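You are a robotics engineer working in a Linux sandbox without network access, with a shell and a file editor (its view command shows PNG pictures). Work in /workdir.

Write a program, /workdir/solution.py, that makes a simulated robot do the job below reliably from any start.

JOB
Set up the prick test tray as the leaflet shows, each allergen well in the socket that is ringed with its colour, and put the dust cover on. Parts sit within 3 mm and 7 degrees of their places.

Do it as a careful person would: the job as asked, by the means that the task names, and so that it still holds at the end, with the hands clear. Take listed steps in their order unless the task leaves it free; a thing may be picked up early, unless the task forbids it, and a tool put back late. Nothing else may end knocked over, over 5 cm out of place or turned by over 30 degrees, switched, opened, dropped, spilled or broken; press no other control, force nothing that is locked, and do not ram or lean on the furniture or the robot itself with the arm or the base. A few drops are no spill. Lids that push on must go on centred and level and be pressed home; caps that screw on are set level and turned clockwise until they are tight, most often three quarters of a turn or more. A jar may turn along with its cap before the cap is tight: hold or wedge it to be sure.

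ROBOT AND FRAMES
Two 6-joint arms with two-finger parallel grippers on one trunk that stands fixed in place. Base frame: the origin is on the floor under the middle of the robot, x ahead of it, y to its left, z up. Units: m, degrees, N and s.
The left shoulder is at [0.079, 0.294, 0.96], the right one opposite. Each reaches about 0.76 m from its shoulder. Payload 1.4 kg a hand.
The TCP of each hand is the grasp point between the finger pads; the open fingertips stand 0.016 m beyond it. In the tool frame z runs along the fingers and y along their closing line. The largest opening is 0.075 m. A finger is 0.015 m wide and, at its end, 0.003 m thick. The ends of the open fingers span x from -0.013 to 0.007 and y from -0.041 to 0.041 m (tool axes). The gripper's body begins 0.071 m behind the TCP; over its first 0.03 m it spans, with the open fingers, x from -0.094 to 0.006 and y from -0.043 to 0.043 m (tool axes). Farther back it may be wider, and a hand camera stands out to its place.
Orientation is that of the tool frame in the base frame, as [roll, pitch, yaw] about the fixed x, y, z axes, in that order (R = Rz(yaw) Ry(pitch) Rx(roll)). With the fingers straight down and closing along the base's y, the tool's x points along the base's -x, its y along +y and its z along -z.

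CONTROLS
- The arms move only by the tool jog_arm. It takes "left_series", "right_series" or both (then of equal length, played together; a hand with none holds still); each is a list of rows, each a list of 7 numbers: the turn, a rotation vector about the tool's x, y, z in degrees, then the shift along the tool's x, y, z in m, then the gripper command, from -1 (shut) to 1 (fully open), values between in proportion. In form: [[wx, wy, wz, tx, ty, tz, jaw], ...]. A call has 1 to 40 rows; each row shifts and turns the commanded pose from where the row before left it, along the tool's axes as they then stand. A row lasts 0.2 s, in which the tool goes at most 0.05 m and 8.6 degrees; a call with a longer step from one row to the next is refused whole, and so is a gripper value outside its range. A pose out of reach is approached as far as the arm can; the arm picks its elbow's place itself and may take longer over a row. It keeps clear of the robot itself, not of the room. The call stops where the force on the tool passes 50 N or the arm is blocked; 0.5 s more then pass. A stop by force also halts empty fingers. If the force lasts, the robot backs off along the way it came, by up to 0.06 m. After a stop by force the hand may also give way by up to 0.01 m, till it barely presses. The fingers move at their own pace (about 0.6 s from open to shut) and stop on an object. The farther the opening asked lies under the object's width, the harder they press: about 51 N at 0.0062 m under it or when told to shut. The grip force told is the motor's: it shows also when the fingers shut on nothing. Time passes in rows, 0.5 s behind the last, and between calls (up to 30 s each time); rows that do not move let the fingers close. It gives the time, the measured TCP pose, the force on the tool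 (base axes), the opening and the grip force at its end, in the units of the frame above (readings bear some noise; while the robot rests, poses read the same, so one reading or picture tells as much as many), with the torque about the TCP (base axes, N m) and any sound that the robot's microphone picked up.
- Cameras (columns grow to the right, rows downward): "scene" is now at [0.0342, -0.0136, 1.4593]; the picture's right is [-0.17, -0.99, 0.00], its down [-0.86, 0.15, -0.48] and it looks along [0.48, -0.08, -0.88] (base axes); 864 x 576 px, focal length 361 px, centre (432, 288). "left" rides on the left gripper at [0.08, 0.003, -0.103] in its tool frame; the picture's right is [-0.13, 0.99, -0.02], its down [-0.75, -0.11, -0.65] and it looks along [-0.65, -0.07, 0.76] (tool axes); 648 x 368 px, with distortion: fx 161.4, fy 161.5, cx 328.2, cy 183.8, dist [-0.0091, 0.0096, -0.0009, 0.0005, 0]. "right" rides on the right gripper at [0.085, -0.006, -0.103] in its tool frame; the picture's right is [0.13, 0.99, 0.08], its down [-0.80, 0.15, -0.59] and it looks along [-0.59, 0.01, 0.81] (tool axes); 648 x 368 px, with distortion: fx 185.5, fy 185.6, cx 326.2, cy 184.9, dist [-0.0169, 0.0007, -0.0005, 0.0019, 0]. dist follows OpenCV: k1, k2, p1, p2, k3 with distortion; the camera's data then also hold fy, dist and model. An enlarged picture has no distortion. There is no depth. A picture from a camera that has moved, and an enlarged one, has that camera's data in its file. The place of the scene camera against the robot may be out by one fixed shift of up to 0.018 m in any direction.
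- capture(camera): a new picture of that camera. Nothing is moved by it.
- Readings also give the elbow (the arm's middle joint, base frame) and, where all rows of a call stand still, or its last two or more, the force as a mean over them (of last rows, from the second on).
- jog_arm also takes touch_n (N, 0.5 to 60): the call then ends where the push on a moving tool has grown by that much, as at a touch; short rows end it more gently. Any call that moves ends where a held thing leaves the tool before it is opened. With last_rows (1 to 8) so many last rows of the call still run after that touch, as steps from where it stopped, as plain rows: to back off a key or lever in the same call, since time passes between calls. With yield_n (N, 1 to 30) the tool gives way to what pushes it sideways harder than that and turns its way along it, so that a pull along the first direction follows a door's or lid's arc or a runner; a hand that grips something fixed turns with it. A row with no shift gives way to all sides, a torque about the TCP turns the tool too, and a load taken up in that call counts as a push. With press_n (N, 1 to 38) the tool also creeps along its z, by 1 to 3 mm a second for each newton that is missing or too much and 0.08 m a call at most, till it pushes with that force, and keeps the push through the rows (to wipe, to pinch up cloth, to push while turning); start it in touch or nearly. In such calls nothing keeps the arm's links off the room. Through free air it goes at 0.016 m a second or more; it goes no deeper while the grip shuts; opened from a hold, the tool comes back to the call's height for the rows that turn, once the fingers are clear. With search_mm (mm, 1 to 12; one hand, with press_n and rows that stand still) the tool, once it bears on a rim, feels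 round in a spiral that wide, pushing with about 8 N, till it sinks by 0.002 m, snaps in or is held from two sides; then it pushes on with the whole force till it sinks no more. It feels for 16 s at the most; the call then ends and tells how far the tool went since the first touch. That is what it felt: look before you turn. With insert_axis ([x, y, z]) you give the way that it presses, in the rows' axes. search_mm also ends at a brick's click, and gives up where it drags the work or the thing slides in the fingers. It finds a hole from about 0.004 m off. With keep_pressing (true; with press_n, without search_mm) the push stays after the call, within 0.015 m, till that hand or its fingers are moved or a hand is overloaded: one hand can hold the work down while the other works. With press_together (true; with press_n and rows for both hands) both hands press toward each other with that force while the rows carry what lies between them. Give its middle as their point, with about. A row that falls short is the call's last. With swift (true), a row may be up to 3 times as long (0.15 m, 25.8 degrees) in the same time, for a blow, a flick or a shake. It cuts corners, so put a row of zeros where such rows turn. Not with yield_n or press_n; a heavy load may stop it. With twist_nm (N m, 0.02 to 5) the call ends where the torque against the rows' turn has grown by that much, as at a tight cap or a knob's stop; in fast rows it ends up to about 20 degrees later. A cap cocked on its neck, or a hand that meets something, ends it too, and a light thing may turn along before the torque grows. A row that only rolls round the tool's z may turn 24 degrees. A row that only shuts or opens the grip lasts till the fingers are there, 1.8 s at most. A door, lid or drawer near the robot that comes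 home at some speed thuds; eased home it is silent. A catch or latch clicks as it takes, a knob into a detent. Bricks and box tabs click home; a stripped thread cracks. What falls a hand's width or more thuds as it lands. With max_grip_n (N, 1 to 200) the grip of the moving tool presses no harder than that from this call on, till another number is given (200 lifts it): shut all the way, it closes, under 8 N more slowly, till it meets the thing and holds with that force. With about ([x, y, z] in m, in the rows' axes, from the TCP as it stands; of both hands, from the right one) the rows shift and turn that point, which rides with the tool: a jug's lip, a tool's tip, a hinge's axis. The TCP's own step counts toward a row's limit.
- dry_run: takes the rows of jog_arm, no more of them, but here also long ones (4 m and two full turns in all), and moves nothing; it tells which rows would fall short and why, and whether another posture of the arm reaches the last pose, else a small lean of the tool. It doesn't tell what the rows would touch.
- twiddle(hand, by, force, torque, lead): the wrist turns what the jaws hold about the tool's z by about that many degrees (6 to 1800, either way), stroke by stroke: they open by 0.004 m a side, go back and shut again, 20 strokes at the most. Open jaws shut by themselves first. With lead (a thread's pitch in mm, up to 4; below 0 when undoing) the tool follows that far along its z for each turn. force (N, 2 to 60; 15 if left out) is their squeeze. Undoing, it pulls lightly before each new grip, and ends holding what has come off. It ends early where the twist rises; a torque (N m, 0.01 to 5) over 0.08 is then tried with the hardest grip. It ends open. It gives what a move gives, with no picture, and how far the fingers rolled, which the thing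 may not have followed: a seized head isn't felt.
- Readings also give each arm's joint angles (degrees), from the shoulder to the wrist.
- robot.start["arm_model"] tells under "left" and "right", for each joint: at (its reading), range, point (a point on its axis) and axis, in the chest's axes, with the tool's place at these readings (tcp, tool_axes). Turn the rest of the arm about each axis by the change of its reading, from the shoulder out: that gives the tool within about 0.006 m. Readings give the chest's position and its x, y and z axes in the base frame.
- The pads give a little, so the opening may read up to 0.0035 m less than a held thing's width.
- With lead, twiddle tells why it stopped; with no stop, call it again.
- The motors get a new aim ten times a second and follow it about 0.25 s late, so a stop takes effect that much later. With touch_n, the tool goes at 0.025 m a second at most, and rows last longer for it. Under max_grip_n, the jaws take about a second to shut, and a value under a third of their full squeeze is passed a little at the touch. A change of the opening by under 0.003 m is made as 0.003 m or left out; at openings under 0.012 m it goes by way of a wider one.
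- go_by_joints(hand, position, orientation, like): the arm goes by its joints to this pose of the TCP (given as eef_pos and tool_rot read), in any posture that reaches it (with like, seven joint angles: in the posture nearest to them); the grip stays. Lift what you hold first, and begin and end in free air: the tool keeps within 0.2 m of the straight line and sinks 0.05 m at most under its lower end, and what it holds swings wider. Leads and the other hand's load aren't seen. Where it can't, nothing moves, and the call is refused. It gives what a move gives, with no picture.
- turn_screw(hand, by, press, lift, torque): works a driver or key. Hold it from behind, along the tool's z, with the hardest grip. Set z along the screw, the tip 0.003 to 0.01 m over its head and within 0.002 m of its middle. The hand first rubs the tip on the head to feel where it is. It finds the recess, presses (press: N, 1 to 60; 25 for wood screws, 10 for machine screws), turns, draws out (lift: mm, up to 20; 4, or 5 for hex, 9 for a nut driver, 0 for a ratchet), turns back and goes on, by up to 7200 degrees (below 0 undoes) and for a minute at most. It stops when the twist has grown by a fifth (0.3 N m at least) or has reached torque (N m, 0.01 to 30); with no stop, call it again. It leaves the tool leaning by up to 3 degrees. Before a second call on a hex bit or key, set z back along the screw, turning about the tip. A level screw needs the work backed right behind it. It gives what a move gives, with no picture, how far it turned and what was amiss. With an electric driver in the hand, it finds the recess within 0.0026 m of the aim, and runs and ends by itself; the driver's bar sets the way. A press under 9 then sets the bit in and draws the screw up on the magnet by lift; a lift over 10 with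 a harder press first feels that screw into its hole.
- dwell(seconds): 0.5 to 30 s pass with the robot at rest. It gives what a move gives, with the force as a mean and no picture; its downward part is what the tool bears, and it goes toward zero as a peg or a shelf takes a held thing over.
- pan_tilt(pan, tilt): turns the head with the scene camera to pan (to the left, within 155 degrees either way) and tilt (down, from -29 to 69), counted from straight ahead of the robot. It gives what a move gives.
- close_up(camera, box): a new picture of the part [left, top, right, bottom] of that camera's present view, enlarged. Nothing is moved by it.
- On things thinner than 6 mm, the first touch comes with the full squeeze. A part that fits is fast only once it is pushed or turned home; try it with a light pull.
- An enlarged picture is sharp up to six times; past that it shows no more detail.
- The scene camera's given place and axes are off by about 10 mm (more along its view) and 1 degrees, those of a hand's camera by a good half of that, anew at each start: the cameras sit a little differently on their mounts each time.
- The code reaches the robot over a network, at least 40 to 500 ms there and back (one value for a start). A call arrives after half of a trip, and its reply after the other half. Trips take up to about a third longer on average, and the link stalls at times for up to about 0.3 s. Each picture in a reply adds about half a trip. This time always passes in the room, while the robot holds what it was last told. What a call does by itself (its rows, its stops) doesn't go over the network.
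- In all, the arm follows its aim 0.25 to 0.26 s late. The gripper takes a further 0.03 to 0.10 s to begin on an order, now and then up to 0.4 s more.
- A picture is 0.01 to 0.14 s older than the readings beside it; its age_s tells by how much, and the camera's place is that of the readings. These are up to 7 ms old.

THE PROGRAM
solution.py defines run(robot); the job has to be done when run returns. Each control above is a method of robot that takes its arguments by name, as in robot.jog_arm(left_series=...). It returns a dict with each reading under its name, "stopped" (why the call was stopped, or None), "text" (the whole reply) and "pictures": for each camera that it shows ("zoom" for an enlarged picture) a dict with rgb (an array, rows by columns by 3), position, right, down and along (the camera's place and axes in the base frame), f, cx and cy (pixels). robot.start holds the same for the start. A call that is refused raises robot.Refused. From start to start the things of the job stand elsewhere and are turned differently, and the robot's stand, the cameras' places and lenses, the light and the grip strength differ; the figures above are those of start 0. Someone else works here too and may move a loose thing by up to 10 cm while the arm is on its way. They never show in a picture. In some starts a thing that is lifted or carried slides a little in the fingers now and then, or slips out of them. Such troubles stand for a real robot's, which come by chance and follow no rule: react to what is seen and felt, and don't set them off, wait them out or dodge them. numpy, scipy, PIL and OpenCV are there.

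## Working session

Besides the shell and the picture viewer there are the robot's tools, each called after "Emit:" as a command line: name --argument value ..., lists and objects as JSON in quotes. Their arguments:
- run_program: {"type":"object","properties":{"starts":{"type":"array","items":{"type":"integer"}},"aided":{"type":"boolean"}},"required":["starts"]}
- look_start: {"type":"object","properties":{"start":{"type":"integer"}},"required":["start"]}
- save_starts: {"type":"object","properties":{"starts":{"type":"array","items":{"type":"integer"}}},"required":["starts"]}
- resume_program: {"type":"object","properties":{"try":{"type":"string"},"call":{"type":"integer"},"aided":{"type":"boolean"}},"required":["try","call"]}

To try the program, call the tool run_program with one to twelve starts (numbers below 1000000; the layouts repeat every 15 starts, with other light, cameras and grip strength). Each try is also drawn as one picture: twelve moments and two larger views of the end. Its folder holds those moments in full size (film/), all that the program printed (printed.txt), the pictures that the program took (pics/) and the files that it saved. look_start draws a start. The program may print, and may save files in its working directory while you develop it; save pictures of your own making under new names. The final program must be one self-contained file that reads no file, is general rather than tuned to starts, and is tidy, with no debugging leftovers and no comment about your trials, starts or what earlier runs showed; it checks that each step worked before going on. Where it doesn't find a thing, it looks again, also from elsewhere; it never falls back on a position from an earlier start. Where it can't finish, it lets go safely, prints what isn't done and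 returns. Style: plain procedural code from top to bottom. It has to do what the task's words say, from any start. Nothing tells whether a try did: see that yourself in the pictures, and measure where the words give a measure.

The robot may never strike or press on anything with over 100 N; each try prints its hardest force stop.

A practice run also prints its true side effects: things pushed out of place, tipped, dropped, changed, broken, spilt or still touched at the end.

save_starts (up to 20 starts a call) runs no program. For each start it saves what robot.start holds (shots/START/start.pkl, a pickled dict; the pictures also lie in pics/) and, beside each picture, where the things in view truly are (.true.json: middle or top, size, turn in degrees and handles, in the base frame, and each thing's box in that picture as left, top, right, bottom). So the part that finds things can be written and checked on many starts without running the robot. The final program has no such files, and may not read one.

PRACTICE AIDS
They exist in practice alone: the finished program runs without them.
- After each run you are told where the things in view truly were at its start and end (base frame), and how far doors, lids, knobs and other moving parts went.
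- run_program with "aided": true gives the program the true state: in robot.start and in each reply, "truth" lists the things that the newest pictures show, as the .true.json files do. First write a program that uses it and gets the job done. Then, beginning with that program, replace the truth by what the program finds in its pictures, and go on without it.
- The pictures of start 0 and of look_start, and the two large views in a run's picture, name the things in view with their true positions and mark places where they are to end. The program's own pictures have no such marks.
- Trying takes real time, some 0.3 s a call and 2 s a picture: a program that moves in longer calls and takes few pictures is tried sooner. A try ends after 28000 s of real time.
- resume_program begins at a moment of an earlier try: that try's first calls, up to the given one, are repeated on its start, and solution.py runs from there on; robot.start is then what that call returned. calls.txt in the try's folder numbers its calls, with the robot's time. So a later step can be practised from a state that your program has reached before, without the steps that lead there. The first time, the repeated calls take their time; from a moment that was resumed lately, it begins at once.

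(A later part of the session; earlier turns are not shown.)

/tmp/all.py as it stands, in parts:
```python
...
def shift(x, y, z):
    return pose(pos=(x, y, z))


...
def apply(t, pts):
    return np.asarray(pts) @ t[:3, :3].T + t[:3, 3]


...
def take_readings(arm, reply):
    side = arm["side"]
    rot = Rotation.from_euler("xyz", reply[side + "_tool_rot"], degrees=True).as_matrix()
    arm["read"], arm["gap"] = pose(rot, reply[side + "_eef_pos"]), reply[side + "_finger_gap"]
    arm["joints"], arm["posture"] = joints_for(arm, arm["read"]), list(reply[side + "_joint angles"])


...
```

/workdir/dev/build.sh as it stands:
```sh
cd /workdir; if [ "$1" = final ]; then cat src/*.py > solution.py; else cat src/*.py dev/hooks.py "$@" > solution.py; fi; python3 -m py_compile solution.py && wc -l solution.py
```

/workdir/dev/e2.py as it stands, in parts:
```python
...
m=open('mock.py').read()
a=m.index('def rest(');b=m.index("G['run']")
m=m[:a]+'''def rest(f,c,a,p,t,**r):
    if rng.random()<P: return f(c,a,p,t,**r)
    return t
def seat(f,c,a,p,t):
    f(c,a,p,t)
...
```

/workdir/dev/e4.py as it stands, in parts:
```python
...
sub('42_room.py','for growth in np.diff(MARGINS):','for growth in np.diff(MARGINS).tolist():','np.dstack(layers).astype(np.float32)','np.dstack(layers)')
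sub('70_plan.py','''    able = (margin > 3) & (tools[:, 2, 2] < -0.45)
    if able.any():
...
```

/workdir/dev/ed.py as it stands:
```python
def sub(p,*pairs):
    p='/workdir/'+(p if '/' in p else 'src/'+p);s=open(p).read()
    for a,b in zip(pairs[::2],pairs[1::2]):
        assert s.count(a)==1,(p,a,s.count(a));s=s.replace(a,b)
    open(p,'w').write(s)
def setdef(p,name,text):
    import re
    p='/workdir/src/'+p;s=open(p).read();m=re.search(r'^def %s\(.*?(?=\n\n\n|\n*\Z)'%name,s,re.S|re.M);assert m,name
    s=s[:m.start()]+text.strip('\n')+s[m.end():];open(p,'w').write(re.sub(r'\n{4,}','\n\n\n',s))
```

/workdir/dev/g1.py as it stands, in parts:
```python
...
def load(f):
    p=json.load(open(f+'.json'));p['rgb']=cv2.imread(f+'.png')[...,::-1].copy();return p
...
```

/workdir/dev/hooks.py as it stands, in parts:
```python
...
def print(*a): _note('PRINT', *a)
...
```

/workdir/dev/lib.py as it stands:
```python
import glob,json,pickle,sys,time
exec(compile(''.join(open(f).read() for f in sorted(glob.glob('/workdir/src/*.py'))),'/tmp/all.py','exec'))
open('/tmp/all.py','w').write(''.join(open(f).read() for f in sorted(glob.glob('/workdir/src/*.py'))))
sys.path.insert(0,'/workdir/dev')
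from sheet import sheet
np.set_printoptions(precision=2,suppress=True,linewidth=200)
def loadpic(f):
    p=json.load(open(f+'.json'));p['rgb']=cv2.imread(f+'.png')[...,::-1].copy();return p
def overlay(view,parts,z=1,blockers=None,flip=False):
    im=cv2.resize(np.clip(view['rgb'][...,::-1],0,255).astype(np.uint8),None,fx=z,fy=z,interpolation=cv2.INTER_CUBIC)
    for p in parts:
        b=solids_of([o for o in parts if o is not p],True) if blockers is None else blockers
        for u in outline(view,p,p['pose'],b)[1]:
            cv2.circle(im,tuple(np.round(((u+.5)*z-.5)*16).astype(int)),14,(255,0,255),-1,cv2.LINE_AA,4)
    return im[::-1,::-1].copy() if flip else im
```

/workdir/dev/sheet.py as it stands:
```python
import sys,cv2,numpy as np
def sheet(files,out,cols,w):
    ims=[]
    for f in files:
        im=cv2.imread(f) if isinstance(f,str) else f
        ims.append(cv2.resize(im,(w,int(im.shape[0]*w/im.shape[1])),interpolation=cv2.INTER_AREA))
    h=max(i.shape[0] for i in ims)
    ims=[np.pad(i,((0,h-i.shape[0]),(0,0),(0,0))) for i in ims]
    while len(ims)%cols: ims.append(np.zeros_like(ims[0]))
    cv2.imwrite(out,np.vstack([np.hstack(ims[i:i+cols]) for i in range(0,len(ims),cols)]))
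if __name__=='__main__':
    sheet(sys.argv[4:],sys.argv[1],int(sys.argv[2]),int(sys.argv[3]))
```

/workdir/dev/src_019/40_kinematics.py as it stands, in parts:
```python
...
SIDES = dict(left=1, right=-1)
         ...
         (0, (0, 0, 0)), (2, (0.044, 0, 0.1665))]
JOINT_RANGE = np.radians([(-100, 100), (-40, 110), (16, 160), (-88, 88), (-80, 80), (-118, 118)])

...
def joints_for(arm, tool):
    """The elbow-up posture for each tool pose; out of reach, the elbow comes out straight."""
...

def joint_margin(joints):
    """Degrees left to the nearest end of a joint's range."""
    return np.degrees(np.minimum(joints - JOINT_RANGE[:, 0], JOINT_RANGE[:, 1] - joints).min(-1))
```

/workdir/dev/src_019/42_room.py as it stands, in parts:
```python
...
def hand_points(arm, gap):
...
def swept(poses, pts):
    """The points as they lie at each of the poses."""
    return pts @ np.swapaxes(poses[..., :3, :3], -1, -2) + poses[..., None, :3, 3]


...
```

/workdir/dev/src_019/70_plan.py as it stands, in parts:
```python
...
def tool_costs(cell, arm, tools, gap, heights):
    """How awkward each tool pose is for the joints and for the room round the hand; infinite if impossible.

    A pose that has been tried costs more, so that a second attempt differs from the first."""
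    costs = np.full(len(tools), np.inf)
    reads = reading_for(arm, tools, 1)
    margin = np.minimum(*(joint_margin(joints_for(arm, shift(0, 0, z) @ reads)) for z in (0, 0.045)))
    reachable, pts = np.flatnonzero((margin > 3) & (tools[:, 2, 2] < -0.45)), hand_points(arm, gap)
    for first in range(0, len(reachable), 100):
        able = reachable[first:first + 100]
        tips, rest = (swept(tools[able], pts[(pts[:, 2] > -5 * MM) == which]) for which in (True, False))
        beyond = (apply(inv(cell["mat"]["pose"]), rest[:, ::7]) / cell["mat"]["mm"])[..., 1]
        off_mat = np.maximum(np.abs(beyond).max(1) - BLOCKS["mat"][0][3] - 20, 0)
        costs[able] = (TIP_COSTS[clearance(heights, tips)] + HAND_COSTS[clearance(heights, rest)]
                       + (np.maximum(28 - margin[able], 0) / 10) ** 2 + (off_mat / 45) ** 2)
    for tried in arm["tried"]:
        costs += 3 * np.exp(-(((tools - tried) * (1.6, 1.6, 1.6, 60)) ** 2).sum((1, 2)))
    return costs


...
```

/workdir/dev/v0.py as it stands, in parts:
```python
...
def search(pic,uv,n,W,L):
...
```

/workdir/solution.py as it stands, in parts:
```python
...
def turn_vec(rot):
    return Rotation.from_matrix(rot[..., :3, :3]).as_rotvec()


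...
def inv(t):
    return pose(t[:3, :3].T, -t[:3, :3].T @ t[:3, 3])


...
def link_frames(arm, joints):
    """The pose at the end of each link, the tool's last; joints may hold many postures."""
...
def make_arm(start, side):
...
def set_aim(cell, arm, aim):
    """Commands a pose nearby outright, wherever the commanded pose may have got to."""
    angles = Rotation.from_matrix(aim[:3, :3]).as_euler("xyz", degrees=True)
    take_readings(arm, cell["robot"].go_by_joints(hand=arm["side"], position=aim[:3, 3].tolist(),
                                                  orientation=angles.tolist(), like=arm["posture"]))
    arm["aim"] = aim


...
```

```bash
cd /workdir; python3 dev/st.py 019 018; grep -n -B3 -A3 "FEEL" runs/019_start12/log.txt | cut -c1-170 | head -60
```

```text
/019_start0 wells 1111111111 feel [13, 5, 9, 8] plate 1 app 11111 cover 4 [('20', [-0.1, -0.1])] elbow 14 42
/019_start1 wells 1111111111 feel [4, 3] plate 1 app 11111 cover 1 [('30', [0.0, 0.1])] elbow 15 34
/019_start2 wells 1111111111 feel [] plate 1 app 11111 cover 2 [('20', [0.1, 0.1])] elbow 20 42
/019_start6 wells 011011111111 feel [19, 4] plate 1 app 11111 cover 1 [('50', [0.5, 0.7])] elbow 29 38
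/019_start8 wells 1111121111 feel [4, 18, 4] plate 01 app 11111 cover 1 [('40', [0.3, 0.1])] elbow 30 50
/019_start9 wells 1111121321 feel [10, 11, 18, 18, 18, 18, 8] plate 1 app 11111 cover 0061 [('20', [0.2, 0.0]), ('19', [0.2, 0.2]), ('50', [-1.4, -1.5]), ('51', [-0.6, -0.7])] elbow 12 16
019_start10 wells 111111106111 feel [18, 18, 18, 18, 18, 18, 4, 3] plate 1 app 11111 cover 1 [('20', [0.2, 0.1])] elbow 37 49
019_start12 wells 1112111121 feel [18, 19, 18, 12, 4, 18, 6] plate 1 app 11111 cover 1 [('50', [1.1, 0.9])] elbow 31 42
/018_start0 wells 01300346066640 feel [21, 20, 19, 19, 19, 19, 20, 19, 19, 19, 19, 19, 4, 5, 10, 3, 20, 20, 19, 20, 19, 19, 19, 20, 19, 19, 19, 19, 19, 19, 19, 19, 19, 19, 20, 20, 19, 19, 19] plate  app  cover  [] elbow 34 44
/018_start3 wells 1111111111 feel [3, 3, 16, 5] plate 1 app 11111 cover 1 [('50', [0.7, 0.6])] elbow 18 36
/018_start4 wells 11211111101 feel [19, 21, 4, 20, 4, 5] plate 1 app 11111 cover 3 [('20', [-0.2, -0.1])] elbow 25 41
/018_start5 wells 11111110111 feel [3, 20, 10] plate 1 app 11111 cover 1 [('20', [0.0, 0.2])] elbow 40 51
/018_start7 wells 11101111111 feel [6] plate 1 app 11111 cover 1 [('10', [-0.1, 0.0])] elbow 45 54
018_start11 wells 11111101111 feel [] plate 1 app 11111 cover 2 [('20', [-0.0, -0.1])] elbow 18 35
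018_start13 wells 110111101111 feel [2] plate 1 app 11111 cover 1 [('20', [-0.1, -0.0])] elbow 34 54
018_start14 wells 1111111111 feel [20, 9, 8, 12, 13, 7] plate 1 app 11111 cover 2 [('30', [-0.4, -0.4])] elbow 32 43
45- 109   approach x2 [-0.2 -0.9  0.7  0.2  0.1 -0. ] F [-0.7  0.2  0.4]
46- 110   hold well=0.79 dhold [ 0.1  0.1 -0.2 -0.2 -0.1  0.1] tray=0.84 drift [-2.2 -0.7  0.3  0.2] miss [ 0.1 -1.1 19.9  0.2  0.   0. ]
47- 111   lower [ 1.  -1.5  6.8  0.  -0.3  0.1] F [0.1 0.1 3.9]
48: 112   FEEL [ -2.   -2.5 -12.5   1.5   0.8   0.5] [ 0.2 -0.5 -0.4] t 17.70 
49- 113   hold well=0.82 dhold [ 0.  -0.1  0.3  0.1  2.5 -0. ] tray=0.87 drift [-3.4 -3.2  0.8 -0.1] miss [-0.1 -1.1  0.9  3.9  0.9  0.8]
50- 115   lift [-0.8  0.2 38.7 -0.   0.2  0. ] gap 27.70
51- 116 tray=0.87 drift [-3.6 -3.   0.4  0. ]
--
64- 132   hold well=0.83 dhold [ 0.2  0.  -0.3  0.1 -0.2 -0. ] tray=0.83 drift [-1.  -1.8  2.7  0. ] miss [ 0.9  0.3 19.3 -0.5  0.1 -0.2]
65- 133   lower [ 0.9 -3.3  7.  -1.  -0.2  0.1] F [ 1.7 -1.   2.8]
66- 135   set_aim [ 1.5 -1.   0.2  1.5  2.3 -0.2] -> [ 2.8 -1.2  2.1  1.3  1.9 -0.2] [-3.4  0.9 -0.6] 1.00
67: 135   FEEL [-0.  -1.1 -0.8  0.  -0.3  0.1] [-3.4  0.9 -0.6] t 18.60 
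68- 136   hold well=0.80 dhold [ 0.   0.  -0.1  0.  -0.  -0. ] tray=0.82 drift [-1.8 -2.3  1.3 -0.1] miss [ 1.9 -4.1 15.2 -0.8 -0.6  0.3]
69- 137   lift [-3.3  0.5 31.9  0.2  0.1 -0. ] gap 17.90
70- 140   approach x3 [-0.   0.  -0.9  0.1 -0.1  0.3] F [ 1.4 -0.8  0.3]
--
73- 143   hold well=0.80 dhold [ 0.1  0.  -0.1 -0.  -0.   0. ] tray=0.85 drift [-0.8 -1.6  2.1 -0.1] miss [-0.4  0.1 17.5  0.1  0.1 -0. ]
74- 144   lower [ 1.1 -0.6  7.2 -0.2 -0.3  0. ] F [0.  1.  1.9]
75- 146   set_aim [-0.4  0.9 -0.1 -1.2 -0.7 -2.1] -> [-1.   3.  -5.7 -0.1 -0.2 -1.8] [ 3.6 -2.5  0.3] 0.90
76: 146   FEEL [-0.5  1.8 -7.   0.8  0.2  0.3] [ 3.6 -2.5  0.3] t 18.10 
77- 147   hold well=0.80 dhold [-0.1  0.  -0.  -0.2 -0.3  0.1] tray=0.87 drift [ 0.3 -0.6  2.6  0.1] miss [-0.4  0.4  7.2  0.4 -0.3  0.1]
78- 149   lift [-3.9 -2.5 51.8 -0.5 -0.5 -0.1] gap 27.90
79- 150 tray=0.80 drift [-0.  -3.9  9.7  0. ]
--
116- 208   approach x2 [-0.5  0.4  0.7 -0.2  0.2 -0.2] F [-0.7  0.1  0.3]
117- 209   hold well=0.77 dhold [ 0.  0. -0.  0. -0. -0.] tray=0.83 drift [-1.5 -1.  -1.2  0.4] miss [-0.4  0.6 20.7 -0.2  0.2 -0.3]
118- 210   lower [ 0.1 -1.3  6.9 -0.3  0.3 -0.2] F [-0.7  0.6  5.9]
119: 211   FEEL [ -1.9  -0.6 -13.3   0.8  -1.6   0.7] [ 0.4  0.4 -0.3] t 12.10 
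120- 212   hold well=0.78 dhold [ 0.   0.1 -0.1 -0.2 -0.1  0.1] tray=0.82 drift [-2.5 -3.5 -0.6  0.1] miss [-0.2  0.8  0.5  0.6 -1.6  0.8]
121- 214   lift [-1.2  0.  40.8  0.   0.3 -0.2] gap 27.40
122- 215 tray=0.87 drift [-2.5 -2.6 -0.8  0.1]
--
132- 226   approach x1 [ 0.3  0.3  0.8  0.  -0.1  0.3] F [-0.1 -0.8  0.3]
133- 227   hold well=0.80 dhold [ 0.1 -0.2 -0.1  0.3 -0.1 -0.2] tray=0.79 drift [ 0.6 -0.   0.7  0.1] miss [ 0.4  0.4 20.4 -0.2 -0.4  0.2]
134- 228   lower [ 0.1  0.4  6.  -0.2 -0.2 -0.4] F [-2.3  0.2  3.5]
135: 229   FEEL [ -0.6  -0.7 -12.5   0.1   0.4  -0.3] [ 0.3 -1.1 -0.2] t 3.50 
136- 230   hold well=0.79 dhold [-0.   0.1 -0.1 -0.  -0.2  0. ] tray=0.75 drift [ 0.2 -0.6  1.2 -0.1] miss [-0.3  0.1  0.6  0.   0.1 -0.5]
137- 232   lift [-0.4  0.6 40.8  0.2  0.3  0.1] gap 27.30
138- 233 tray=0.78 drift [-0.   0.5  0.5  0.1]
--
167- 267   hold well=0.80 dhold [-0.  -0.1  0.1  0.1  0.1 -0.1] tray=0.80 drift [ 0.1 -0.2  1.5  0.3] miss [ 0.9  0.3 19.8 -0.1  0.1  0.2]
168- 268   lower [ 0.9 -0.1  7.7 -0.1 -0.4 -0.5] F [ 0.5 -2.1  8.7]
169- 270   set_aim [ 2.5 -0.7  0.3  0.9  3.6  0.6] -> [ 2.7 -0.1  1.9  1.5  2.9  0.3] [0.6 0.3 0. ] 0.90
170: 270   FEEL [ 1.9 -0.6  1.   0.7  0.6 -0.1] [0.6 0.3 0. ] t 17.70 
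171- 271   hold well=0.81 dhold [-0.1 -0.  -0.1  0.  -0.1 -0. ] tray=0.80 drift [ 0.1 -0.2  1.7  0.3] miss [ 2.7 -0.5 16.2  0.7  0.1 -0.6]
172- 272   lift [-0.2  1.9 27.7  0.5  0.7  0.3] gap 17.40
173- 275   approach x3 [ 0.1  0.1 -0.2  0.  -0.2  0. ] F [0.2 0.8 0.3]
174- 276   hold well=0.80 dhold [ 0.  -0.  -0.   0.1 -0.1 -0.1] tray=0.80 drift [ 0.2 -0.2  1.4  0.3] miss [ 0.  -0.1 19.5 -0.1 -0.2  0.1]
175- 277   lower [-0.5 -0.3  7.  -0.1 -0.2  0.1] F [-1.3  0.6  1.6]
176: 278   FEEL [ -1.   -1.  -13.6   0.6   0.7  -0.7] [ 0.2 -0.3 -0.1] t 5.90 
177- 279   hold well=0.83 dhold [-0.5 -0.  -0.4  0.  -0.  -0. ] tray=0.82 drift [-0.3 -1.   2.   0.2] miss [-0.9 -0.2  0.7  0.5  0.5 -0.5]
178- 281   lift [ 1.4 -0.4 40.1  0.2  0.2 -0.1] gap 27.40
179- 282 tray=0.82 drift [-0.3 -0.4  1.6  0.2]
```

```bash
cd /workdir; cat dev/ed.py; cat dev/rp.py; head -30 dev/t9.py; ls runs | tr '\n' ' '
```

```text
def sub(p,*pairs):
    p='/workdir/'+(p if '/' in p else 'src/'+p);s=open(p).read()
    for a,b in zip(pairs[::2],pairs[1::2]):
        assert s.count(a)==1,(p,a,s.count(a));s=s.replace(a,b)
    open(p,'w').write(s)
def setdef(p,name,text):
    import re
    p='/workdir/src/'+p;s=open(p).read();m=re.search(r'^def %s\(.*?(?=\n\n\n|\n*\Z)'%name,s,re.S|re.M);assert m,name
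    s=s[:m.start()]+text.strip('\n')+s[m.end():];open(p,'w').write(re.sub(r'\n{4,}','\n\n\n',s))
"""replay helpers: R=Run('013_start3'); R.call(i) re-executes snapshot at call count i with recorded replies"""
import lib,zlib,os
from lib import *
class Refused(Exception): pass
class Run:
    def __init__(s,name):
        s.d='/workdir/runs/'+name;s.L=pickle.load(open(s.d+'/log.pkl','rb'));s.calls=s.L['calls'];s.Refused=Refused
        s.lenses={k:dict(p,rgb=s.rgb('000_'+k)) for k,p in s.L['start']['pictures'].items()}
        F=sorted([os.path.basename(f)[:-4] for f in glob.glob(s.d+'/pics/*.png') if not os.path.basename(f).startswith('000')],key=lambda f:int(f.split('_')[0]))
        N=[i+1 for i,(_,_,r) in enumerate(s.calls) if r for c in r['pictures']];assert len(N)==len(F),(len(N),len(F));s.file=dict(zip(N,F))
    def rgb(s,n): return cv2.imread(s.d+'/pics/'+n+'.png')[...,::-1].copy()
    def __getattr__(s,name):
        if name.startswith('__'): raise AttributeError
        def f(**k):
            while s.calls[s.n][0]!=name: s.n+=1
            r=dict(s.calls[s.n][2]);s.n+=1
            r['pictures']={c:dict(p,rgb=s.rgb(s.file[s.n])) for c,p in r['pictures'].items()};return r
        return f
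    def snaps(s,name): return [n for n,f,_ in s.L['snaps'] if f==name]
    def args(s,n,name):
        a,k=pickle.loads(zlib.decompress([b for m,f,b in s.L['snaps'] if f==name and m<=n][-1]));s.n=[m for m,f,b in s.L['snaps'] if f==name and m<=n][-1]
        a[0].update(robot=s,lenses=s.lenses);s.kw=k
        c=a[0]
        for m in c['arms'].values(): m['errors']=np.r_[m['errors'],0,0,0][:27];m.setdefault('drift',np.eye(4))
        for p in c['parts']+[c['tray'],c['rack']]:
            q=make_part(p['kind'],c['scale'],None,p['colour']);p.update({k:q[k] for k in q if k not in('pose','seated','doubtful')})
        return a
V=[]
_hv=lib.hand_view
def hv(*a,**k):
    v=_hv(*a,**k);V.append(v);return v
lib.hand_view=hv
def mm(a,b):
    d=offset(a,b);return np.r_[d[3:]*1000,np.degrees(d[:3])].round(1)
def label(im,t):
    cv2.putText(im,str(t),(4,22),0,.7,(0,0,0),4);cv2.putText(im,str(t),(4,22),0,.7,(0,255,255),1);return im
# offline first survey on cal/tiles.pkl
import lib
from lib import *
D=pickle.load(open('../cal/tiles.pkl','rb'));R={}
oc=lib.candidates
def cand(*a):
    r=oc(*a);cand.r=r;return r
lib.candidates=cand;lib.park=lambda *a:0
for n,(c,tiles) in D.items():
    if len(sys.argv)>1 and str(n) not in sys.argv[1:]: continue
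    lib.mosaic=lambda c,cam,eye,bal,area,tile:from_above([make_view(p,eye,bal) for p in tiles],area+[(-.01,-.02),(.04,.02)],c['mat']['pose'][2,3],.6*MM)
    s=c['scale'];col=c['tray']['colour']
    set_tray(c,s,c['tray']['pose'],list(col));c.update(obstacles=[],leaflet=180,parts=[])
    v,_=overview(c,.08);c['tray']['colour']=ring_colours(v,c['tray'])
    c['parts']=[make_part('well',s,None,k) for k in col]+[make_part(k,s,None) for k in['plate']+['applicator']*5+['cover']]
    t=time.time();survey(c);out=[]
    for p in c['parts'][:10]:
        w=sorted([(likeness(c,p,f),i) for i,f in enumerate(cand.r)])[::-1]
        out.append('%s%s %.2f/%.2f#%d'%(p['colour'][:3],'?' if p['doubtful'] else '',w[0][0],w[1][0],w[0][1]))
    print(n,'%.0fs'%(time.time()-t),' '.join(out),[p['pose'] is not None for p in c['parts']].count(False),None if c['parts'][5]['pose'] is None else (c['parts'][5]['pose'][:2,3]*1000).round());R[n]=c
if len(sys.argv)==1: pickle.dump(R,open('../cal/cells.pkl','wb'))
002_start1 003_start0 005_start0 006_start1 006_start10 006_start11 006_start12 006_start2 006_start3 006_start4 006_start5 006_start6 006_start7 006_start8 006_start9 007_start0 007_start13 007_start14 008_start0 009_start0 009_start4 010_start0 011_start0 012_start1 012_start10 012_start11 012_start13 012_start4 012_start5 012_start6 012_start8 012_start9 013_start2 013_start3 013_start8 014_start3 015_start1 015_start12 015_start2 015_start4 015_start8 015_start9 016_start1 016_start2 016_start4 016_start8 016_start9 017_start0 017_start10 017_start11 017_start12 017_start13 017_start14 017_start3 017_start5 017_start6 017_start7 018_start0 018_start11 018_start13 018_start14 018_start3 018_start4 018_start5 018_start7 019_start0 019_start1 019_start10 019_start12 019_start2 019_start6 019_start8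 019_start9 
```

```bash
cd /workdir/dev; cat > oor.py <<'E'
import pickle,glob,re,sys
for pre in sys.argv[1:]:
  for d in sorted(glob.glob('/workdir/runs/%s_start*'%pre)):
    L=pickle.load(open(d+'/log.pkl','rb'));o=[]
    for i,(n,k,r) in enumerate(L['calls']):
        if r and 'out of reach' in r['text']:
            s='left' if 'left_series' in k else 'right';m=re.search(r'row (\d+)',r['text'])
            o.append('%d:%s/%d e%d'%(i+1,m and m[1],len(k.get(s+'_series',[])),r[s+'_joint angles'][3]))
    if o: print(d[-11:],' '.join(o[:14]),len(o))
E
python3 oor.py 017 018 019; grep -n "cover" ../runs/019_start9/log.txt | grep "==" | cut -c1-120
```

```text
318: 472 == cover right -88/20>1/20 w42 c0.1  0.05 t=989
356: 509 == cover right held>1/19 w42 c0.0  0.04 t=1049
373: 538 == cover NOPLAN 0.24 t=1118
381: 547 == cover right 91/50>1/50 w42 c1.3  0.05 t=1140
432: 599 == cover right held>1/51 w42 c0.0  0.04 t=1238Traceback (most recent call last):
  File "/workdir/dev/oor.py", line 4, in <module>
    L=pickle.load(open(d+'/log.pkl','rb'));o=[]
                  ~~~~^^^^^^^^^^^^^^^^^^^
FileNotFoundError: [Errno 2] No such file or directory: '/workdir/runs/017_start0/log.pkl'
```

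```bash
cd /workdir/dev; python3 oor.py 018 019; sed -n 318,345p ../runs/019_start9/log.txt | cut -c1-165
```

```text
/018_start3 141:2/23 e18 1
/018_start5 306:9/14 e114 307:9/13 e114 308:11/14 e115 309:11/14 e115 4
/019_start1 88:1/21 e15 1
/019_start6 167:2/14 e103 169:2/11 e103 2
/019_start9 109:9/14 e60 486:4/18 e17 488:1/20 e15 489:1/18 e14 490:1/18 e16 491:1/18 e15 493:1/18 e16 494:1/18 e15 495:1/18 e16 496:1/18 e16 498:1/18 e16 499:1/18 e16 500:1/18 e16 501:1/18 e16 19
 472 == cover right -88/20>1/20 w42 c0.1  0.05 t=989
 475   approach x1 [-0.4 -0.4  3.2  0.1 -0.1  0.1] F [0.7 0.4 0.3]
 476   resting cove=0.78 [-0.8  0.8 -0.9 -0.1  0.3  0.1]
 477   approach x1 [ 0.5 -1.   0.5  0.3 -0.1 -0. ] F [-1.1 -0.3  0.7]
 478   grip 42.20 F [-0.3 -0.4  1.2]
 479   lift [-2.8  0.7 37.5  0.   1.   0. ] gap 42.20
 481   approach x1 [-5.6 -2.2  1.6 -0.3 -0.4  0.4] F [-2.6 -1.7 -1.5]
 482   hold cove=0.83 dhold [-0.5  0.  -1.5  0.1  0.1 -0. ] tray=0.50 drift [2.2 0.6 0.2 0.4]
 486 SOUND right hand out of reach, approached as far as the arm can: row 4 (row 4: the arm can't take that pose from this posture; short by 0.006 m and 0.0 degr
 486   approach x4 [-4.3 -0.8 47.5 -0.3 -0.1  0.1] F [-2.  -0.8 -2.1]
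 487   hold cove=0.78 dhold [-1.3  0.5  0.4 -0.4 -1.1 -0. ] tray=0.42 drift [1.2 0.8 1.1 0.5] miss [-1.8 -0.8 59.2  0.2 -1.1  0.1]
 488 SOUND right hand out of reach, approached as far as the arm can: row 1 (row 1: the arm can't take that pose from this posture; short by 0.007 m and 0.0 degr
 489 SOUND right hand out of reach, approached as far as the arm can: row 1 (row 1: the arm can't take that pose from this posture; short by 0.008 m and 0.0 degr
 490 SOUND right hand out of reach, approached as far as the arm can: row 1 (row 1: the arm can't take that pose from this posture; short by 0.01 m and 0.0 degre
 491 SOUND right hand out of reach, approached as far as the arm can: row 1 (row 1: the arm can't take that pose from this posture; short by 0.008 m and 0.0 degr
 491   approach x4 [-10.4  -3.7  61.1   0.2  -0.7  -0.1] F [ 0.6 -0.4 -1.9]
 492   hold cove=0.82 dhold [ 0.1 -0.1  0.  -0.1  0.  -0. ] tray=0.42 drift [-0.3  0.4  2.1  0.2] miss [-8.  -2.9 72.6  0.4 -0.7  0.2]
 493 SOUND right hand out of reach, approached as far as the arm can: row 1 (row 1: the arm can't take that pose from this posture; short by 0.008 m and 0.0 degr
 494 SOUND right hand out of reach, approached as far as the arm can: row 1 (row 1: the arm can't take that pose from this posture; short by 0.008 m and 0.0 degr
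 495 SOUND right hand out of reach, approached as far as the arm can: row 1 (row 1: the arm can't take that pose from this posture; short by 0.011 m and 0.0 degr
 496 SOUND right hand out of reach, approached as far as the arm can: row 1 (row 1: the arm can't take that pose from this posture; short by 0.011 m and 0.0 degr
 496   approach x4 [-12.7  -4.7  76.2   0.6  -1.4   0.4] F [ 0.8 -0.1 -1.9]
 497   hold cove=0.82 dhold [-0.   0.  -0.   0.1 -0.   0. ] tray=0.43 drift [1.3 0.6 1.4 0.3] miss [-12.2  -3.7  89.5   0.6  -1.4   0.3]
 498 SOUND right hand out of reach, approached as far as the arm can: row 1 (row 1: the arm can't take that pose from this posture; short by 0.012 m and 0.0 degr
 499 SOUND right hand out of reach, approached as far as the arm can: row 1 (row 1: the arm can't take that pose from this posture; short by 0.01 m and 0.0 degre
 500 SOUND right hand out of reach, approached as far as the arm can: row 1 (row 1: the arm can't take that pose from this posture; short by 0.011 m and 0.0 degr
 501 SOUND right hand out of reach, approached as far as the arm can: row 1 (row 1: the arm can't take that pose from this posture; short by 0.011 m and 0.0 degr
 501   approach x4 [-19.5  -6.5  86.5   0.5  -1.2   0.3] F [ 0.4 -0.6 -1.8]
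```

```bash
cd /workdir/dev; python3 - <<'E'
import pickle
for d,ns in(('018_start5',[306,309]),('019_start6',[167]),('019_start9',[109])):
    L=pickle.load(open('/workdir/runs/%s/log.pkl'%d,'rb'))
    for n in ns:
        _,k,r=L['calls'][n-1];s='left' if 'left_series' in k else 'right'
        print(d,n,[l for l in r['text'].split('\n') if 'out of reach' in l][0][50:260],r[s+'_joint angles'],r[s+'_eef_pos'])
E
awk '$1>=302 && $1<=312' ../runs/018_start5/log.txt | grep -v SOUND| cut -c1-120;  awk '$1>=160 && $1<=171' ../runs/019_start6/log.txt | grep -v SOUND| cut -c1-120; awk '$1>=104 && $1<=112' ../runs/019_start9/log.txt | grep -v SOUND| cut -c1-120; python3 -c "
import pickle;s=pickle.load(open('/workdir/shots/15/start.pkl','rb'));print([(j['range']) for j in s['arm_model']['left']['joints']])" 2>&1 | tail -1
```

```text
018_start5 306 arm can: row 9 (row 9: the arm would meet the robot's body; short by 0.007 m and 0.0 degrees) [65.4, 24.5, 0.0, 114.7, 18.7, 82.9, -5.3] [0.2052, 0.0564, 0.8157]
018_start5 309 arm can: row 11 (row 11: the arm would meet the robot's body; short by 0.004 m and 0.0 degrees) [64.9, 24.8, 0.0, 115.1, 17.8, 82.2, -6.0] [0.2064, 0.0561, 0.8127]
019_start6 167 rm can: row 2 (row 2: the arm would meet the robot's body; short by 0.006 m and 0.0 degrees) [68.9, 31.9, 0.0, 103.8, 14.4, 142.1, 53.9] [0.3254, -0.0831, 0.8613]
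019_start9 109 arm can: row 9 (row 9: the arm would meet the robot's body; short by 0.003 m and 0.0 degrees) [66.5, 56.7, 0.0, 60.5, 40.6, 114.8, 53.4] [0.3149, 0.1914, 0.8145]
 304   approach x1 [0.6 2.6 6.6 0.9 0.4 0.5] F [-0.1 -0.2  0. ]
 305   resting well=0.83 [ -3.6   0.8   4.4   0.6   0.6 -10.5]
 309   approach x4 [-0.  -0.3 21.8  0.1  0.1  0. ] F [-0.1  0.6 -0.3]
 310   grip 0.00 F [ 0.6 -0.4 -0.5]
 311 PRINT yellow well: the fingers did not close on it
 312   lift [ 0.2  0.3 39.7 -0.5  0.3  0. ] gap 33.00
 160   approach x1 [-1.1 -0.6 -0.5  0.1  0.6  0.1] F [ 1.1  0.4 -0.4]
 161   resting well=0.81 [ 0.6  1.1 -1.5  2.9  0.3  0.1]
 163   approach x2 [-0.7 -0.3  1.  -0.2  0.4 -0.2] F [-0.8  0.5  1. ]
 164   grip 17.70 F [0.  1.  1.4]
 165   lift [-0.   0.4 37.3 -0.1  0.6  0. ] gap 17.70
 167   approach x1 [ 0.8  1.9 40.8  0.1 -0.7 -0.1] F [0.1 0.7 0.9]
 168   hold well=0.63 dhold [ 0.2 -0.1  0.8  0.   0.3 -0.1]
 169   lower [ 1.5  1.7 84.3  0.1 -0.3 -0. ] F [0.1 0.7 0.9]
 171   lift [-1.8  1.2 38.5  0.8  0.3 -0.1] gap 26.80
 171 == green right 0/30>47/30 w18 c0.3  0.11 t=414
 107   approach x1 [-3.8 -1.3 -0.5 -0.1  0.5  0.2] F [ 0.4  1.5 -1.3]
 108   resting well=0.83 [-0.8  0.4  5.7  0.3 -0.1 10.5]
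 112   approach x4 [-0.  -0.  -0.4 -0.2  0.  -0.1] F [-0.4 -1.3  0.5]
KeyError: 'joints'
```

```bash
cd /workdir/dev; python3 - <<'E'
from ed import *
sub('40_kinematics.py',
"JOINT_RANGE = np.radians([(-100, 100), (-40, 110), (16, 160), (-88, 88), (-80, 80), (-118, 118)])",
"# The usable ranges. The first angle counts outward from the trunk, and the elbow keeps off full stretch.\nJOINT_RANGE = np.radians([(-63, 100), (-40, 110), (24, 160), (-88, 88), (-80, 80), (-118, 118)])")
setdef('40_kinematics.py','joint_margin','''
def joint_margin(arm, joints):
    """Degrees left to the nearest end of a joint's range, weighted by how closely that end may be neared."""
    joints = joints * (SIDES[arm["side"]], 1, 1, 1, 1, 1)
    return np.degrees(np.minimum(joints - JOINT_RANGE[:, 0], JOINT_RANGE[:, 1] - joints) * (3, 1, 1.3, 1, 1, 1)).min(-1)
''')
sub('70_plan.py',"joint_margin(joints_for(arm, shift(0, 0, z) @ reads)) for z in (0, 0.045)","joint_margin(arm, joints_for(arm, shift(0, 0, z) @ reads)) for z in (0, 0.07)")
E
grep -n joint_margin ../src/*.py | cut -c1-170
python3 - <<'E'
import pickle,glob,numpy as np
for d in sorted(glob.glob('/workdir/runs/01[89]_start*')):
    L=pickle.load(open(d+'/log.pkl','rb'))
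    print(d[-7:],[ [round(x) for x in sorted(-g*r[s+'_joint angles'][0] for n,k,r in L['calls'] if r and s+'_series' in k and 'max_grip_n' in k)[-2:]]+[round(max(-g*r[s+'_joint angles'][0] for n,k,r in L['calls'] if r and s+'_series' in k))] for s,g in(('left',1),('right',-1))],end='; ')
E
```

```text
../src/40_kinematics.py:50:def joint_margin(arm, joints):
../src/60_calibrate.py:32:    tools = tools[joint_margin(joints_for(arm, tools)) > 14]
../src/70_plan.py:70:    margin = np.minimum(*(joint_margin(arm, joints_for(arm, shift(0, 0, z) @ reads)) for z in (0, 0.07)))
_start0 [[-45, -32, 25], [-5, 60, 60]]; start11 [[-16, -8, 25], [50, 52, 52]]; start13 [[-24, -24, 27], [60, 61, 61]]; start14 [[-6, -2, 25], [71, 71, 71]]; _start3 [[-11, 7, 26], [65, 67, 67]]; _start4 [[-9, -3, 26], [63, 70, 70]]; _start5 [[-8, -5, 28], [66, 68, 68]]; _start7 [[-20, -10, 25], [63, 69, 70]]; _start0 [[-17, 13, 29], [59, 62, 62]]; _start1 [[0, 3, 28], [52, 65, 66]]; start10 [[-12, 28, 28], [68, 71, 71]]; start12 [[1, 5, 27], [50, 58, 60]]; _start2 [[-4, -3, 26], [26, 54, 55]]; _start6 [[0, 11, 26], [59, 63, 63]]; _start8 [[28, 33, 33], [59]]; _start9 [[-23, -22, 27], [60, 66, 67]]; 
```

```bash
cd /workdir/dev; python3 - <<'E'
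from ed import *
sub('60_calibrate.py',"joint_margin(joints_for(arm, tools))","joint_margin(arm, joints_for(arm, tools))")
E
cat > probe_body.py <<'E'


def run(robot):
    import pickle
    arm = make_arm(robot.start, 'right'); cell = dict(robot=robot)
    home = link_frames(arm, np.radians([45., 30, 80, 50, 0, 0]))[-1]
    set_aim(cell, arm, home); rng = np.random.default_rng(1); out = []
    while len(out) < 700:
        q = np.radians(rng.uniform((35, 0, 35, -30, -65, -100), (85, 75, 140, 85, 65, 100)))
        t = link_frames(arm, q)[-1]
        if not (0.16 < t[0, 3] < 0.5 and 0.77 < t[2, 3] < 0.9 and t[2, 2] < -0.5 and t[1, 3] < .3): continue
        m = inv(home) @ t
        try: r = robot.dry_run(right_series=[[float(v) for v in (*np.degrees(turn_vec(m)), *m[:3, 3], 0)]])['text']
        except robot.Refused as e: r = 'REF' + str(e)
        out.append((q, t, r))
    pickle.dump((arm, out), open('body.pkl', 'wb')); print(out[0][2][:200])
E
cd ..; cat src/*.py dev/probe_body.py > solution.py
```

```text
(no output)
```

Emit:
run_program --starts '[0]' --aided true

```text
start 0: the program ran to its end; ended at 70 s after 701 calls; force stops 0; side effects: none; picture: runs/020_start0/film.png
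truly, at the start (base frame, m): allergen well middle [0.539, 0.105, 0.762], turned -69.0 degrees; allergen well middle [0.306, -0.134, 0.754], turned -170.0 degrees; allergen well middle [0.282, 0.036, 0.754], turned -37.0 degrees; allergen well middle [0.432, 0.141, 0.762], turned -104.0 degrees; allergen well middle [0.495, 0.148, 0.762], turned 77.0 degrees; allergen well middle [0.561, 0.271, 0.745], turned -172.0 degrees; allergen well middle [0.364, 0.172, 0.762], turned -63.0 degrees; allergen well middle [0.594, 0.163, 0.762], turned -143.0 degrees; allergen well middle [0.439, 0.195, 0.762], turned 36.0 degrees; allergen well middle [0.491, 0.208, 0.762], turned -84.0 degrees; guide plate middle [0.395, -0.052, 0.768], turned -93.0 degrees; twin applicator middle [0.422, -0.202, 0.771], turned -172.0 degrees; twin applicator middle [0.456, -0.197, 0.771], turned -172.0 degrees; twin applicator middle [0.489, -0.192, 0.771], turned -172.0 degrees; twin applicator middle [0.523, -0.188, 0.771], turned -172.0 degrees; twin applicator middle [0.557, -0.183, 0.771], turned -172.0 degrees
truly, at the end (base frame, m): allergen well middle [0.539, 0.105, 0.762], turned -69.0 degrees; allergen well middle [0.306, -0.134, 0.754], turned -170.0 degrees; allergen well middle [0.282, 0.036, 0.754], turned -37.0 degrees; allergen well middle [0.432, 0.141, 0.762], turned -104.0 degrees; allergen well middle [0.495, 0.148, 0.762], turned 77.0 degrees; allergen well middle [0.561, 0.271, 0.745], turned -172.0 degrees; allergen well middle [0.364, 0.172, 0.762], turned -63.0 degrees; allergen well middle [0.594, 0.163, 0.762], turned -143.0 degrees; allergen well middle [0.439, 0.195, 0.762], turned 36.0 degrees; allergen well middle [0.491, 0.208, 0.762], turned -84.0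 degrees; guide plate middle [0.395, -0.052, 0.768], turned -93.0 degrees; twin applicator middle [0.422, -0.202, 0.771], turned -172.0 degrees; twin applicator middle [0.456, -0.197, 0.771], turned -172.0 degrees; twin applicator middle [0.489, -0.192, 0.771], turned -172.0 degrees; twin applicator middle [0.523, -0.188, 0.771], turned -172.0 degrees; twin applicator middle [0.557, -0.183, 0.771], turned -172.0 degrees
right hand would fall short: row 1 (row 1: the arm would meet the other arm; short by 0.078 m and 21.0 degrees; no clear posture reaches the last pose from here; it does with the tool turned by [12.0,
```

```bash
cd /workdir/dev; sh build.sh; cat > body.py <<'E'
from lib import *
import re,collections
arm,out=pickle.load(open('/workdir/runs/020_start0/body.pkl','rb'))
why=[(re.search(r'row 1: ([^;]*)',r) or [0,'ok'])[1] for q,t,r in out];print(collections.Counter(why))
Q=np.array([q for q,t,r in out]);bad=np.array(['body' in w for w in why]);ok=np.array([w=='ok' for w in why])
F=link_frames(arm,Q);D=np.degrees(Q)
print('bad az',np.sort(D[bad,0]).round()[:25]);print('ok az',np.sort(D[ok,0]).round()[-15:])
im=np.full((420,1200,3),255,np.uint8)
for i in range(len(Q)):
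    c=(0,0,255) if bad[i] else (0,160,0) if ok[i] else (200,200,200)
    cv2.circle(im,(int((D[i,0]-33)*7.5),int(410-D[i,1]*5)),2,c,-1)
    w=F[3][i,:3,3];cv2.circle(im,(int(400+(w[0]-.05)*1000),int(410-(w[1]+.2)*900)),2,c,-1)
    w=F[5][i,:3,3];cv2.circle(im,(int(800+(w[0]-.12)*1000),int(410-(D[i,0]-33)*7.5)),2,c,-1)
cv2.imwrite('/tmp/a.png',im)
E
python3 body.py
```

```text
1818 solution.py
Counter({'ok': 406, 'the arm would meet the other arm': 164, "the arm would meet the robot's body": 128, 'joint 4 at its end (1 is at the shoulder)': 2})
bad az [37. 37. 38. 39. 41. 42. 43. 43. 46. 47. 47. 47. 47. 49. 49. 49. 50. 50. 52. 52. 52. 53. 53. 54. 54.]
ok az [75. 76. 76. 76. 77. 77. 77. 78. 78. 79. 79. 81. 83. 84. 84.]
```

View /tmp/a.png

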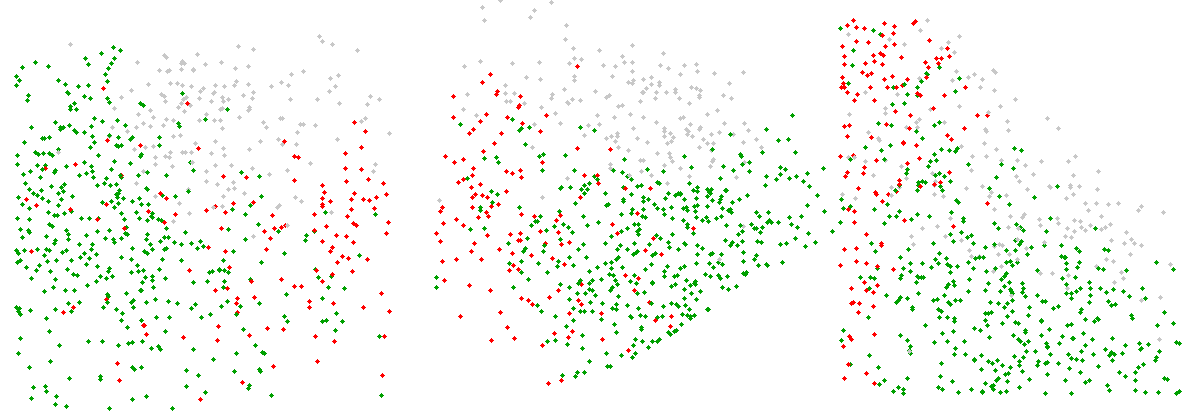

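```bash
cd /workdir/dev; cat ../src/42_room.py | sed -n 1,45p; cat >> body.py <<'E'
use=bad|ok;T=F[5]
P=dict(tcp=T[:,:3,3],cam=(T@arm['mount'])[:,:3,3],wrist=F[3][:,:3,3],fore=F[2][:,:3,3],elbow=F[1][:,:3,3])
H=swept(T,hand_points(arm,.075));P['hand']=H[np.arange(len(H)),H[...,0].argmin(1)]
for k,p in P.items():
    e=[(((p[:,0]<x)!=bad)[use].sum(),round(x,3)) for x in np.arange(.05,.3,.005)];print(k,min(e))
p=P['hand']
for i in np.flatnonzero(bad)[np.argsort(-p[bad,0])][:14]: print('bad',p[i].round(3),P['tcp'][i].round(2),P['cam'][i].round(2),D[i].round())
for i in np.flatnonzero(ok)[np.argsort(p[ok,0])][:8]: print('ok',p[i].round(3),P['tcp'][i].round(2),P['cam'][i].round(2),D[i].round())
E
python3 body.py | tail -28
```

```text
# ---------------------------------------------------------------- room for the hand

# Cross sections in the tool frame: z, x from and to, y from and to. A finger's y counts from its pad.
FINGER = np.array([(16, -3.5, 7, 0, 3), (-12, -28, 7, 0, 8), (-39, -55, 7, 0, 19), (-50, -94, 7, 0, 23),
                   (-62, -94, 7, 0, 25)])
PALM = np.array([(-62, -96, 7, -45, 45), (-88, -96, 7, -45, 45), (-100, -75, -13, -31, 31),
                 (-200, -75, -13, -31, 31)])
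STAND = (-0.1, 0, 0.255, 0.5, 0, 0.92)
MAP_CORNER, MAP_CELL, MAP_SHAPE = np.array([-0.05, -0.75]), 1.5 * MM, (660, 1000)
MARGINS = np.array([0, 1.5, 3, 4.5, 7.5, 12, 18, 27]) * MM


def hand_pieces(arm, gap):
    """The hand as convex pieces, each given by its two end sections, in millimetres; the camera comes last."""
    finger = FINGER + np.array([0, 0, 0, 1, 1]) * gap / MM / 2
    x, y, z = apply(arm["eye"], (0, 0, -12 * MM)) / MM
    camera = np.array([(z + dz, x - 13, x + 13, y - 12, y + 12) for dz in (13, -13)])
    return [ends for body in (finger, finger * (1, 1, 1, -1, -1), PALM, camera) for ends in zip(body, body[1:])]


def hand_solids(arm, gap, tool):
    """The pieces of the hand that can hide things from its camera."""
    corners = [[(x, y, s[0]) for s in ends for x in s[1:3] for y in s[3:]] for ends in hand_pieces(arm, gap)[:-1]]
    return [placed(planes_of(np.array(c) * MM), tool) for c in corners]


def hand_points(arm, gap):
    pts = []
    for a, b in hand_pieces(arm, gap):
        spacing = np.interp(a[0], (-100, -62, -12, 16), (22, 14, 11, 5))
        for z, x0, x1, y0, y1 in np.linspace(a, b, int((a[0] - b[0]) / spacing) + 2):
            xs, ys = (np.linspace(p, q, int(abs(q - p) / spacing) + 2) for p, q in ((x0, x1), (y0, y1)))
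            pts += [(x, y, z) for x in xs for y in (y0, y1)] + [(x, y, z) for x in (x0, x1) for y in ys]
    return np.unique(np.round(pts, 2), axis=0) * MM


def surface_points(part):
    return np.vstack([part["edges"][::3, :3], *part["corners"]])


def map_cells(pts):
    return np.clip(((pts[..., :2] - MAP_CORNER) / MAP_CELL + 0.5).astype(np.int32), 0, np.array(MAP_SHAPE) - 1)

tcp (np.int64(83), np.float64(0.21))
cam (np.int64(107), np.float64(0.115))
wrist (np.int64(78), np.float64(0.175))
fore (np.int64(86), np.float64(0.16))
elbow (np.int64(119), np.float64(0.11))
hand (np.int64(77), np.float64(0.12))
bad [0.16 0.1  0.81] [0.21 0.15 0.77] [0.24 0.02 0.77] [ 62.  41. 115. -19. -35. -21.]
bad [0.16 0.02 0.8 ] [ 0.2  -0.01  0.79] [ 0.19 -0.1   0.88] [ 50.  36. 108.  38. -30.   3.]
bad [ 0.16 -0.01  0.81] [ 0.19 -0.04  0.8 ] [ 0.24 -0.09  0.91] [ 47.  64.  75.  84. -31.  -6.]
bad [0.16 0.05 0.84] [0.2  0.06 0.83] [ 0.25 -0.05  0.88] [ 55.  42.  86.  55. -40. -35.]
bad [ 0.16 -0.14  0.83] [ 0.19 -0.13  0.81] [ 0.3  -0.22  0.83] [ 37.  42. 106.  77. -33. -90.]
bad [ 0.16 -0.08  0.82] [ 0.2  -0.07  0.82] [ 0.25 -0.14  0.92] [ 55.  38. 101.  64. -13. -34.]
bad [0.15 0.12 0.85] [0.24 0.1  0.77] [0.32 0.01 0.83] [ 63.  47.  87.  40. -21. -64.]
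bad [ 0.15 -0.06  0.96] [0.18 0.02 0.85] [ 0.17 -0.06  0.95] [ 50.  35. 101.  49. -37.  19.]
bad [0.15 0.08 0.84] [0.25 0.12 0.8 ] [0.34 0.04 0.85] [ 63.  32. 117.  -1. -21. -87.]
bad [ 0.15 -0.1   0.84] [ 0.19 -0.11  0.82] [ 0.24 -0.21  0.88] [ 38.  41. 106.  69. -37. -49.]
bad [0.14 0.08 0.79] [0.31 0.08 0.81] [0.17 0.09 0.8 ] [72. 51. 82. 44. 58. 68.]
bad [0.14 0.06 0.96] [0.28 0.07 0.8 ] [0.32 0.01 0.92] [ 70.  37. 104.  24.  16. -76.]
bad [ 0.14 -0.01  0.77] [0.17 0.02 0.77] [0.19 0.04 0.9 ] [ 47.  54.  98.  53. -38.  70.]
bad [ 0.14 -0.19  0.92] [ 0.19 -0.22  0.86] [ 0.2  -0.26  0.98] [ 49.   9. 131.  58.   8. -29.]
ok [-0.   -0.08  0.92] [ 0.16 -0.09  0.89] [ 0.03 -0.08  0.91] [ 84.   3. 126.  61.  42.  91.]
ok [0.01 0.01 0.92] [ 0.17 -0.01  0.88] [0.05 0.02 0.91] [81. 31. 95. 77. 37. 92.]
ok [0.02 0.11 0.94] [0.17 0.12 0.87] [0.05 0.1  0.92] [ 79.  24. 101.  36.  25.  77.]
ok [ 0.03 -0.07  0.98] [ 0.19 -0.17  0.9 ] [ 0.08 -0.21  0.96] [ 84.  15. 131.  64.  53.  31.]
ok [0.05 0.04 0.98] [0.19 0.07 0.89] [0.08 0.03 0.96] [ 68.  11. 115.  29.   7.  68.]
ok [0.06 0.08 0.97] [0.2  0.11 0.9 ] [0.09 0.09 0.97] [ 68.   8. 137. -13.   6.  99.]
ok [ 0.06 -0.03  0.92] [ 0.21 -0.09  0.89] [ 0.09 -0.04  0.91] [ 71.  19. 110.  76.  41. 100.]
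ok [0.07 0.15 1.02] [0.2  0.05 0.89] [ 0.16 -0.02  1.  ] [ 83.  39.  81.  66.  33. -12.]
```

```bash
cd /workdir/dev; cat >> body.py <<'E'
print('====')
res=sorted((int(((((H[...,0]<X)&(abs(H[...,1])<Y)&(H[...,2]<Z)).any(1))!=bad)[use].sum()),round(X,3),Y,round(Z,2)) for X in np.arange(.13,.18,.005) for Y in (.1,.15,.2,.3) for Z in np.arange(.8,1,.02));print(np.array(res[:3]).tolist())
low=np.where(H[...,2]<.92,H[...,0],1).min(1);print(np.sort(low[bad])[-12:]*1000)
for i in np.flatnonzero(bad&(low>.17)): print(D[i].round(),P['tcp'][i].round(2))
for d,n in(('018_start5',306),('019_start6',167),('019_start9',109)):
    r=pickle.load(open('/workdir/runs/%s/log.pkl'%d,'rb'))['calls'][n-1][2];take_readings(arm,r);h=apply(arm['read'],hand_points(arm,arm['gap']));h=h[h[:,2]<.92];print(d,h[h[:,0].argmin()]*1000,(arm['read']@arm['mount'])[:3,3]*1000)
E
python3 body.py | sed -n '/====/,$p'; grep -n STAND ../src/*.py | cut -c1-200
```

```text
====
[[11.0, 0.16, 0.2, 0.86], [11.0, 0.16, 0.3, 0.86], [13.0, 0.165, 0.2, 0.86]]
[147.89 148.63 153.4  154.81 155.8  157.37 158.09 158.35 158.59 160.59 161.49 161.78]
018_start5 [156.36  28.96 897.43] [181.73 -59.51 876.47]
../src/42_room.py:10:STAND = (-0.1, 0, 0.255, 0.5, 0, 0.92)
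../src/42_room.py:57:    for corners in blocks + [block_corners(*STAND)]:
../src/50_survey.py:244:    return solids_of(known_parts(cell, *without), opaque=True) + [planes_of(block_corners(*STAND)), planes_of(leaflet)]Traceback (most recent call last):
  File "/workdir/dev/body.py", line 28, in <module>
    r=pickle.load(open('/workdir/runs/%s/log.pkl'%d,'rb'))['calls'][n-1][2];take_readings(arm,r);h=apply(arm['read'],hand_points(arm,arm['gap']));h=h[h[:,2]<.92];print(d,h[h[:,0].argmin()]*1000,(arm['read']@arm['mount'])[:3,3]*1000)
                                                                                                                                                                            ~~~~~~~~~~~~~^^
ValueError: attempt to get argmin of an empty sequence
```

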